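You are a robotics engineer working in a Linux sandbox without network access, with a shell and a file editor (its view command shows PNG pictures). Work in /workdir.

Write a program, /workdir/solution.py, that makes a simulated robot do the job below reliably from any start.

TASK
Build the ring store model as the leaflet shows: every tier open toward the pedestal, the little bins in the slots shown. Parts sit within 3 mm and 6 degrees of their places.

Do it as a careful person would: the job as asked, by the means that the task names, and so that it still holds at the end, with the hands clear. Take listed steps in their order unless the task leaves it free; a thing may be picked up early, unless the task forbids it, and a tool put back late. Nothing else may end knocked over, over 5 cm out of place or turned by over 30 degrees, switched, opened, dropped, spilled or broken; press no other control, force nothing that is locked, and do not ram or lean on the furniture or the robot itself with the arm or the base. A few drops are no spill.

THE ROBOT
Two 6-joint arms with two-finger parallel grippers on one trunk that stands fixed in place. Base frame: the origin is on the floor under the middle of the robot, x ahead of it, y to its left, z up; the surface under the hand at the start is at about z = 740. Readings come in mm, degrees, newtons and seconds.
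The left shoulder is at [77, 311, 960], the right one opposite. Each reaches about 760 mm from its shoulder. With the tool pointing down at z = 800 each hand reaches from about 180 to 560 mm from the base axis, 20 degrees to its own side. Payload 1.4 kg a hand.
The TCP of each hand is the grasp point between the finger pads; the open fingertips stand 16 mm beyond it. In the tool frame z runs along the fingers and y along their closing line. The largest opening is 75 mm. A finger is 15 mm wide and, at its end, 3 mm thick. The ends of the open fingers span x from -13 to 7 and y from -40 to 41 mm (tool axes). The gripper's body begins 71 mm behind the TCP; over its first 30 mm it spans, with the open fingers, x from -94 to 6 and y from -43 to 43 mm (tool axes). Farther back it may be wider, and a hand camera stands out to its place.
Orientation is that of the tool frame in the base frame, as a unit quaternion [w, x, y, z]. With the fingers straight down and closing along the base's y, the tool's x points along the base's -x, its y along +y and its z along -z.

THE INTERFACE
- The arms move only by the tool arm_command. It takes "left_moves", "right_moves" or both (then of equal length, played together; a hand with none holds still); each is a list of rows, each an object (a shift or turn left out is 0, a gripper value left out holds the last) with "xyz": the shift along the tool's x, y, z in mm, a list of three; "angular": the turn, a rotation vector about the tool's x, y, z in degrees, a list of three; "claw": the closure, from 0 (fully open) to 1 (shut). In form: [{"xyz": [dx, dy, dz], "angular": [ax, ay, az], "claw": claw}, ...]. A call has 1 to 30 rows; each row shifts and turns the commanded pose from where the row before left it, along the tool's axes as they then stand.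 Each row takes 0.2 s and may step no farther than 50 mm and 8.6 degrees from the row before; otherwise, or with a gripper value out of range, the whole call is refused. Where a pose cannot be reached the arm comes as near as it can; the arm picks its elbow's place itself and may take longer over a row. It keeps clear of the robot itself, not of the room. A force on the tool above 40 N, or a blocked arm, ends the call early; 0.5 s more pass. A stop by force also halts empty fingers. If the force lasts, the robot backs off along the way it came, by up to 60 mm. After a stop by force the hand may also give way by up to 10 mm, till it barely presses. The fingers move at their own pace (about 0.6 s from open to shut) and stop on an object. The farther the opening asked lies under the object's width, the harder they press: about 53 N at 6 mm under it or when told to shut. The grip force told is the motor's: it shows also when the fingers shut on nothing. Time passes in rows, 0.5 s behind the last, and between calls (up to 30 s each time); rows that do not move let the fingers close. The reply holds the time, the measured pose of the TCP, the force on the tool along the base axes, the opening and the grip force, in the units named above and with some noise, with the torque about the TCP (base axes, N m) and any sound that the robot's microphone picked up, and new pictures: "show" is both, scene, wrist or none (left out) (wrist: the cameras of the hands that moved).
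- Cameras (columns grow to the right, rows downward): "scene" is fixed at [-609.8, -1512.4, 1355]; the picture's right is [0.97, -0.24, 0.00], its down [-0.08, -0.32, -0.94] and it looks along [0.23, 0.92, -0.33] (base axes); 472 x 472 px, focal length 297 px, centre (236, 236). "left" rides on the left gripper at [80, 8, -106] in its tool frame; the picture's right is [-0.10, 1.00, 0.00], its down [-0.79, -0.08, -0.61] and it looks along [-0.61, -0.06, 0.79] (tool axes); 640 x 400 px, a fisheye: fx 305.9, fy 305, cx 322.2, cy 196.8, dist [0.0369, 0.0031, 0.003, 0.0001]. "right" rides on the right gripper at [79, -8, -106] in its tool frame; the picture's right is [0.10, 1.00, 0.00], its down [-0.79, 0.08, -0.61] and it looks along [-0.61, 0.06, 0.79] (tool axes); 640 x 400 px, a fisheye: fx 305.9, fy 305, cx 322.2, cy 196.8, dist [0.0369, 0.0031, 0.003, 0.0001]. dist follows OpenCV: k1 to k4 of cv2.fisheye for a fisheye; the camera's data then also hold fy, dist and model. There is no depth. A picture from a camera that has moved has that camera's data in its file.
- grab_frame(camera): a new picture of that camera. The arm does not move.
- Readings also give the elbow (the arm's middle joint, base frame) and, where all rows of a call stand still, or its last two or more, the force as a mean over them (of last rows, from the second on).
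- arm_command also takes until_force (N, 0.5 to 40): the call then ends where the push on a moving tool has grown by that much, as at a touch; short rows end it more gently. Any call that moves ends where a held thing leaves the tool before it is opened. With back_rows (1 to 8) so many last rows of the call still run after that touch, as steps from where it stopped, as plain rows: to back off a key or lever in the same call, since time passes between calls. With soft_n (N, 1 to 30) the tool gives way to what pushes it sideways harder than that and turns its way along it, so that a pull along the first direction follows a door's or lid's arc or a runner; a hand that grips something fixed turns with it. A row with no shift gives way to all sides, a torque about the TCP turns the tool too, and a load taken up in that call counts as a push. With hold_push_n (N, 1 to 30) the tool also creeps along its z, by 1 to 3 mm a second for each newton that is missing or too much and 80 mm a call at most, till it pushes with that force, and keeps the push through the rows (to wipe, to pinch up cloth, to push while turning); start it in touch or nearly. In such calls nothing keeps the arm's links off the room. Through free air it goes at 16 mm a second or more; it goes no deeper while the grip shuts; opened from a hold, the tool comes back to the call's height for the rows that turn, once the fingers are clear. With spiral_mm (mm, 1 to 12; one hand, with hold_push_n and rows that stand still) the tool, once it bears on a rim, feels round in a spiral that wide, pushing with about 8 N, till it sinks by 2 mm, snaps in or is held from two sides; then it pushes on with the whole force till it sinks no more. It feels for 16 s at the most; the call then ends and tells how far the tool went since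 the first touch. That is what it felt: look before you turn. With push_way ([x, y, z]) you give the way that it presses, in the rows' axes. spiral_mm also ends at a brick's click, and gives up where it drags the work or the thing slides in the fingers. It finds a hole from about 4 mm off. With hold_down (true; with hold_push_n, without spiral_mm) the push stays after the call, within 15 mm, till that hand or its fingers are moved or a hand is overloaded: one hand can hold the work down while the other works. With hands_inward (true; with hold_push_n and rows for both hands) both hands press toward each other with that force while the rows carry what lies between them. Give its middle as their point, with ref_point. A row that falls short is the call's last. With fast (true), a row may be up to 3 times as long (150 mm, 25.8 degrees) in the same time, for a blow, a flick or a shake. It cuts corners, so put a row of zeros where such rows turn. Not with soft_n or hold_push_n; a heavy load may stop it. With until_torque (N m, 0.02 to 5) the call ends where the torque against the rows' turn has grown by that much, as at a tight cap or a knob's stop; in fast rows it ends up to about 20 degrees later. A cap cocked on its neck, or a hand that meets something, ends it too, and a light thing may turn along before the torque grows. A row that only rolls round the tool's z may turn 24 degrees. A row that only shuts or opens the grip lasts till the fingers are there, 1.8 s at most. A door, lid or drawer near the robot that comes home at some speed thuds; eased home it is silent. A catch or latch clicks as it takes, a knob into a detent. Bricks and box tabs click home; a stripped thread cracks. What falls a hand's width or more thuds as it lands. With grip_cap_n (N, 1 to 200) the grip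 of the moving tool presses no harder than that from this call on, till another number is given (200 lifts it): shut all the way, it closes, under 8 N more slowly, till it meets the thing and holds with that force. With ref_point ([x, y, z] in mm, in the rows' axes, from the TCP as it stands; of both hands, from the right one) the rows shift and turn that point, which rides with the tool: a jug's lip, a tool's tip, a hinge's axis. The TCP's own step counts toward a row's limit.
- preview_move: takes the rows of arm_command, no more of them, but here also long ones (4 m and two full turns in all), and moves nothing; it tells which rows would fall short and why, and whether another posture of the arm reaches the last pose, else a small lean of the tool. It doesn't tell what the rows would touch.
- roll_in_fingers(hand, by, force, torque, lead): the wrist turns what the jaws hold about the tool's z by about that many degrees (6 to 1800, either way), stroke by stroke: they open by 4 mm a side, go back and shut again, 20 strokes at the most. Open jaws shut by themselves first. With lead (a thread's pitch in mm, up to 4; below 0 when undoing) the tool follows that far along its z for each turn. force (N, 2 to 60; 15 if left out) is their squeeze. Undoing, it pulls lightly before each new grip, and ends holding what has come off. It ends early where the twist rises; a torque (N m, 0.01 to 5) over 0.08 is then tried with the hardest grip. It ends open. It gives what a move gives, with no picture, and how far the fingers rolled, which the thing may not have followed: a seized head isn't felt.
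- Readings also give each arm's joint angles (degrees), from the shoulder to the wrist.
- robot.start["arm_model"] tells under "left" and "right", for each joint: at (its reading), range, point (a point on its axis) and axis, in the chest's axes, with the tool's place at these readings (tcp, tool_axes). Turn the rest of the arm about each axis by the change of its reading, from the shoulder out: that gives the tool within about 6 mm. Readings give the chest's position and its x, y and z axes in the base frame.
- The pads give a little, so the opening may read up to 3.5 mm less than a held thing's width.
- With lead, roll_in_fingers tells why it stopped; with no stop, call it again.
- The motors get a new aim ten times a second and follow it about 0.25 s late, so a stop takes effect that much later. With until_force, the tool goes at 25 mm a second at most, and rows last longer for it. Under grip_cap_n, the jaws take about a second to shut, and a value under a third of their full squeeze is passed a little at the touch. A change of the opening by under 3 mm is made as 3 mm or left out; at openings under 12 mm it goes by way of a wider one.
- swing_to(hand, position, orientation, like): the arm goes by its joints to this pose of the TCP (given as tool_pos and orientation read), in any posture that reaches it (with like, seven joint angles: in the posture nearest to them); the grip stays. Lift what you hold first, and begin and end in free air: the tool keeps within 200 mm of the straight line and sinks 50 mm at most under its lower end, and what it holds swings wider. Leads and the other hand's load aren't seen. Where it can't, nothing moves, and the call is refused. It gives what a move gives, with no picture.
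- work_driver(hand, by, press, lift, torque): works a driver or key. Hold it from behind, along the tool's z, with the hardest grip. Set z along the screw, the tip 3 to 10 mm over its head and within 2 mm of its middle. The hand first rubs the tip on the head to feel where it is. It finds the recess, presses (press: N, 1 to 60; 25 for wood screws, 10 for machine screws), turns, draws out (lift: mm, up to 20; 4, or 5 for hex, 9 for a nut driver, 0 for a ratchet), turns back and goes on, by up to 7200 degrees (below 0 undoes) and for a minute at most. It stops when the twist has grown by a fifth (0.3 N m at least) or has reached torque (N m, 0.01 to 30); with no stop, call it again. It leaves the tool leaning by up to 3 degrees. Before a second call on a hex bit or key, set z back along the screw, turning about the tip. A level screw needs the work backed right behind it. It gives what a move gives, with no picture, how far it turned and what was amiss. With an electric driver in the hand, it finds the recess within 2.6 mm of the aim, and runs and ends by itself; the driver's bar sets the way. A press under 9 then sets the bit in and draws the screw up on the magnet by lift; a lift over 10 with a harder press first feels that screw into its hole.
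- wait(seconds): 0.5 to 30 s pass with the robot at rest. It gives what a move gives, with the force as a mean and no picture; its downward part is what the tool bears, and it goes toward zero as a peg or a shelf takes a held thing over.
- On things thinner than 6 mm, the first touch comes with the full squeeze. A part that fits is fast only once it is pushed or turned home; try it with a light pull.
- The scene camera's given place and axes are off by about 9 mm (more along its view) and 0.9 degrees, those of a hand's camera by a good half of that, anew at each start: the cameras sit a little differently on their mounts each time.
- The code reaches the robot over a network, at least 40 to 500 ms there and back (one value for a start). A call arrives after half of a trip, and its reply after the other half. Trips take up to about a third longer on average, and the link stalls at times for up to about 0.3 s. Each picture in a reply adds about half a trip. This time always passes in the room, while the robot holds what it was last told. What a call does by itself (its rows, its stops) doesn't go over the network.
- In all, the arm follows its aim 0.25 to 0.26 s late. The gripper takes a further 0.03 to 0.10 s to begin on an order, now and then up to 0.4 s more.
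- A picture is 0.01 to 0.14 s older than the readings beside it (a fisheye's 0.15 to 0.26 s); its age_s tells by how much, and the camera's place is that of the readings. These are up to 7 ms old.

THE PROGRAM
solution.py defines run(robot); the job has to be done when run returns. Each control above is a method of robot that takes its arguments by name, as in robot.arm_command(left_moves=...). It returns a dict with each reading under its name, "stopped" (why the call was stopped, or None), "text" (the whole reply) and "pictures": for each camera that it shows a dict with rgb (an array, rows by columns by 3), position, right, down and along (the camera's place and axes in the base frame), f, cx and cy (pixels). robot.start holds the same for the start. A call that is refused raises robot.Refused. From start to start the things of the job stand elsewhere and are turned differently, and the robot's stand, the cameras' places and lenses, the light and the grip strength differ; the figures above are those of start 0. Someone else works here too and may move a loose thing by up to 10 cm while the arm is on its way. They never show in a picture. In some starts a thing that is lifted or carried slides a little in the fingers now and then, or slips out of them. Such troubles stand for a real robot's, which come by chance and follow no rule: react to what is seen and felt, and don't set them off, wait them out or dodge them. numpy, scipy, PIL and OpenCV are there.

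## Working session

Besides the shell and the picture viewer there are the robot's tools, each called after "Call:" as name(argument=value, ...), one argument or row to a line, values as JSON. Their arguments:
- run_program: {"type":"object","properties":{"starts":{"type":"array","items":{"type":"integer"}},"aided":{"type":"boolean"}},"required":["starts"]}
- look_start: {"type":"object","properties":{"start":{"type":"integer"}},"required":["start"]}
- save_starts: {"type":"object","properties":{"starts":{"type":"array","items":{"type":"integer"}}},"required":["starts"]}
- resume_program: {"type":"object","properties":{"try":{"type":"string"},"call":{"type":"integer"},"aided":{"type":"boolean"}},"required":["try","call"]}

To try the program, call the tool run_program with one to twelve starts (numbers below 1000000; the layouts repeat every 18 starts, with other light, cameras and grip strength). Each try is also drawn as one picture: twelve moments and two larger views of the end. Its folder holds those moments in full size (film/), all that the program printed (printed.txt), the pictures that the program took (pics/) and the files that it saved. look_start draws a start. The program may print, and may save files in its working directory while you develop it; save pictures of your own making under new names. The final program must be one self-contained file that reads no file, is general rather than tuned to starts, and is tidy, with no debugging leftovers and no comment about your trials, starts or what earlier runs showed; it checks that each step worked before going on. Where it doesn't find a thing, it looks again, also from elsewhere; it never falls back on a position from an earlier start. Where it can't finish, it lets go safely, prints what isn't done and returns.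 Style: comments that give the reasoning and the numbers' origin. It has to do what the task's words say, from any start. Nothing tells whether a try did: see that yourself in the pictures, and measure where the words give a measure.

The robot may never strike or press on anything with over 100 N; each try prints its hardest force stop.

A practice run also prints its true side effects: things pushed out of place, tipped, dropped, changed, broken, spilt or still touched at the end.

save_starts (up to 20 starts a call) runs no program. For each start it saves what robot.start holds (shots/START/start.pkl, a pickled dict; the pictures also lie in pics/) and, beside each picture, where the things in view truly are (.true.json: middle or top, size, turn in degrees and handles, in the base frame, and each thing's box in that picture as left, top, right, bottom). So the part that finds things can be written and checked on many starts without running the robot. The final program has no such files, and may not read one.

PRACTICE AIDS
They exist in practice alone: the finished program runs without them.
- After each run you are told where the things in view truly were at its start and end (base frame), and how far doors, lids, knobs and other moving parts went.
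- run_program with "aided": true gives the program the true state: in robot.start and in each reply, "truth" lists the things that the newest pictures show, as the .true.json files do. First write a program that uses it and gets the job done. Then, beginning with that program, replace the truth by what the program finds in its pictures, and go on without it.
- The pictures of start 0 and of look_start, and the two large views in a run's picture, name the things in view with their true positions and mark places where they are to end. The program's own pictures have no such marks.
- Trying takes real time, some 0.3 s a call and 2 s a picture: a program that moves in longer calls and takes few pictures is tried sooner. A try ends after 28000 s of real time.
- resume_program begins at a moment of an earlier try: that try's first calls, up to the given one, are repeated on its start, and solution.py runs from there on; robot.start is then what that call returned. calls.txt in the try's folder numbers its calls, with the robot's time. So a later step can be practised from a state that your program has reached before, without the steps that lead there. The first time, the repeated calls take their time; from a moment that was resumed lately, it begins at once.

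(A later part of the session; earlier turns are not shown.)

View /workdir/pics/a.png

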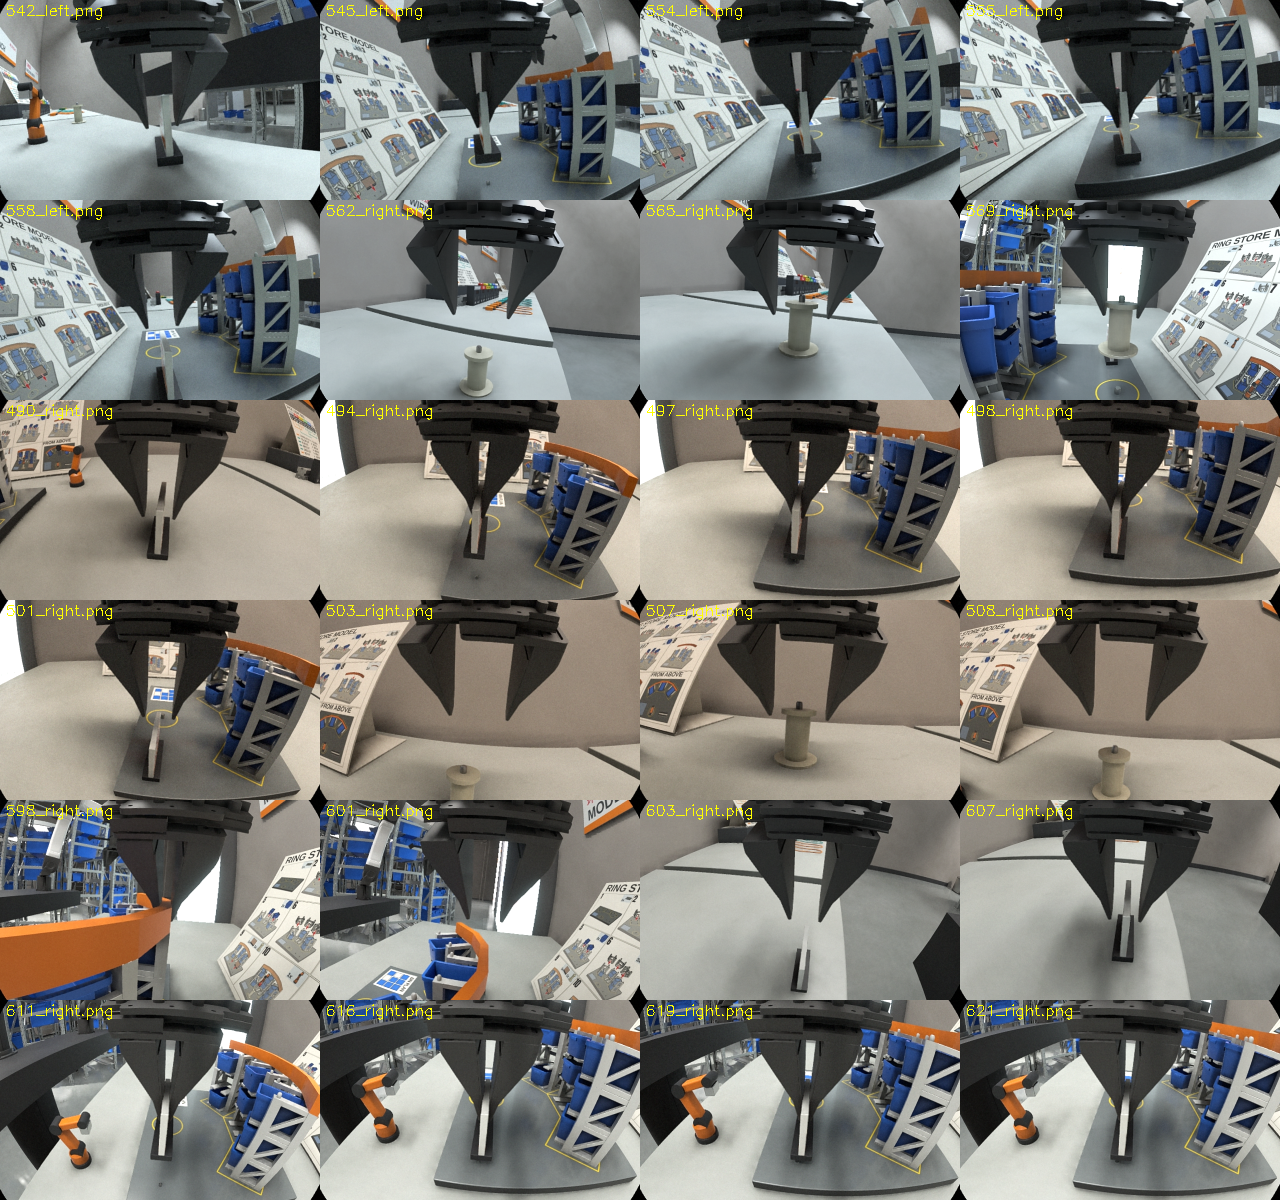

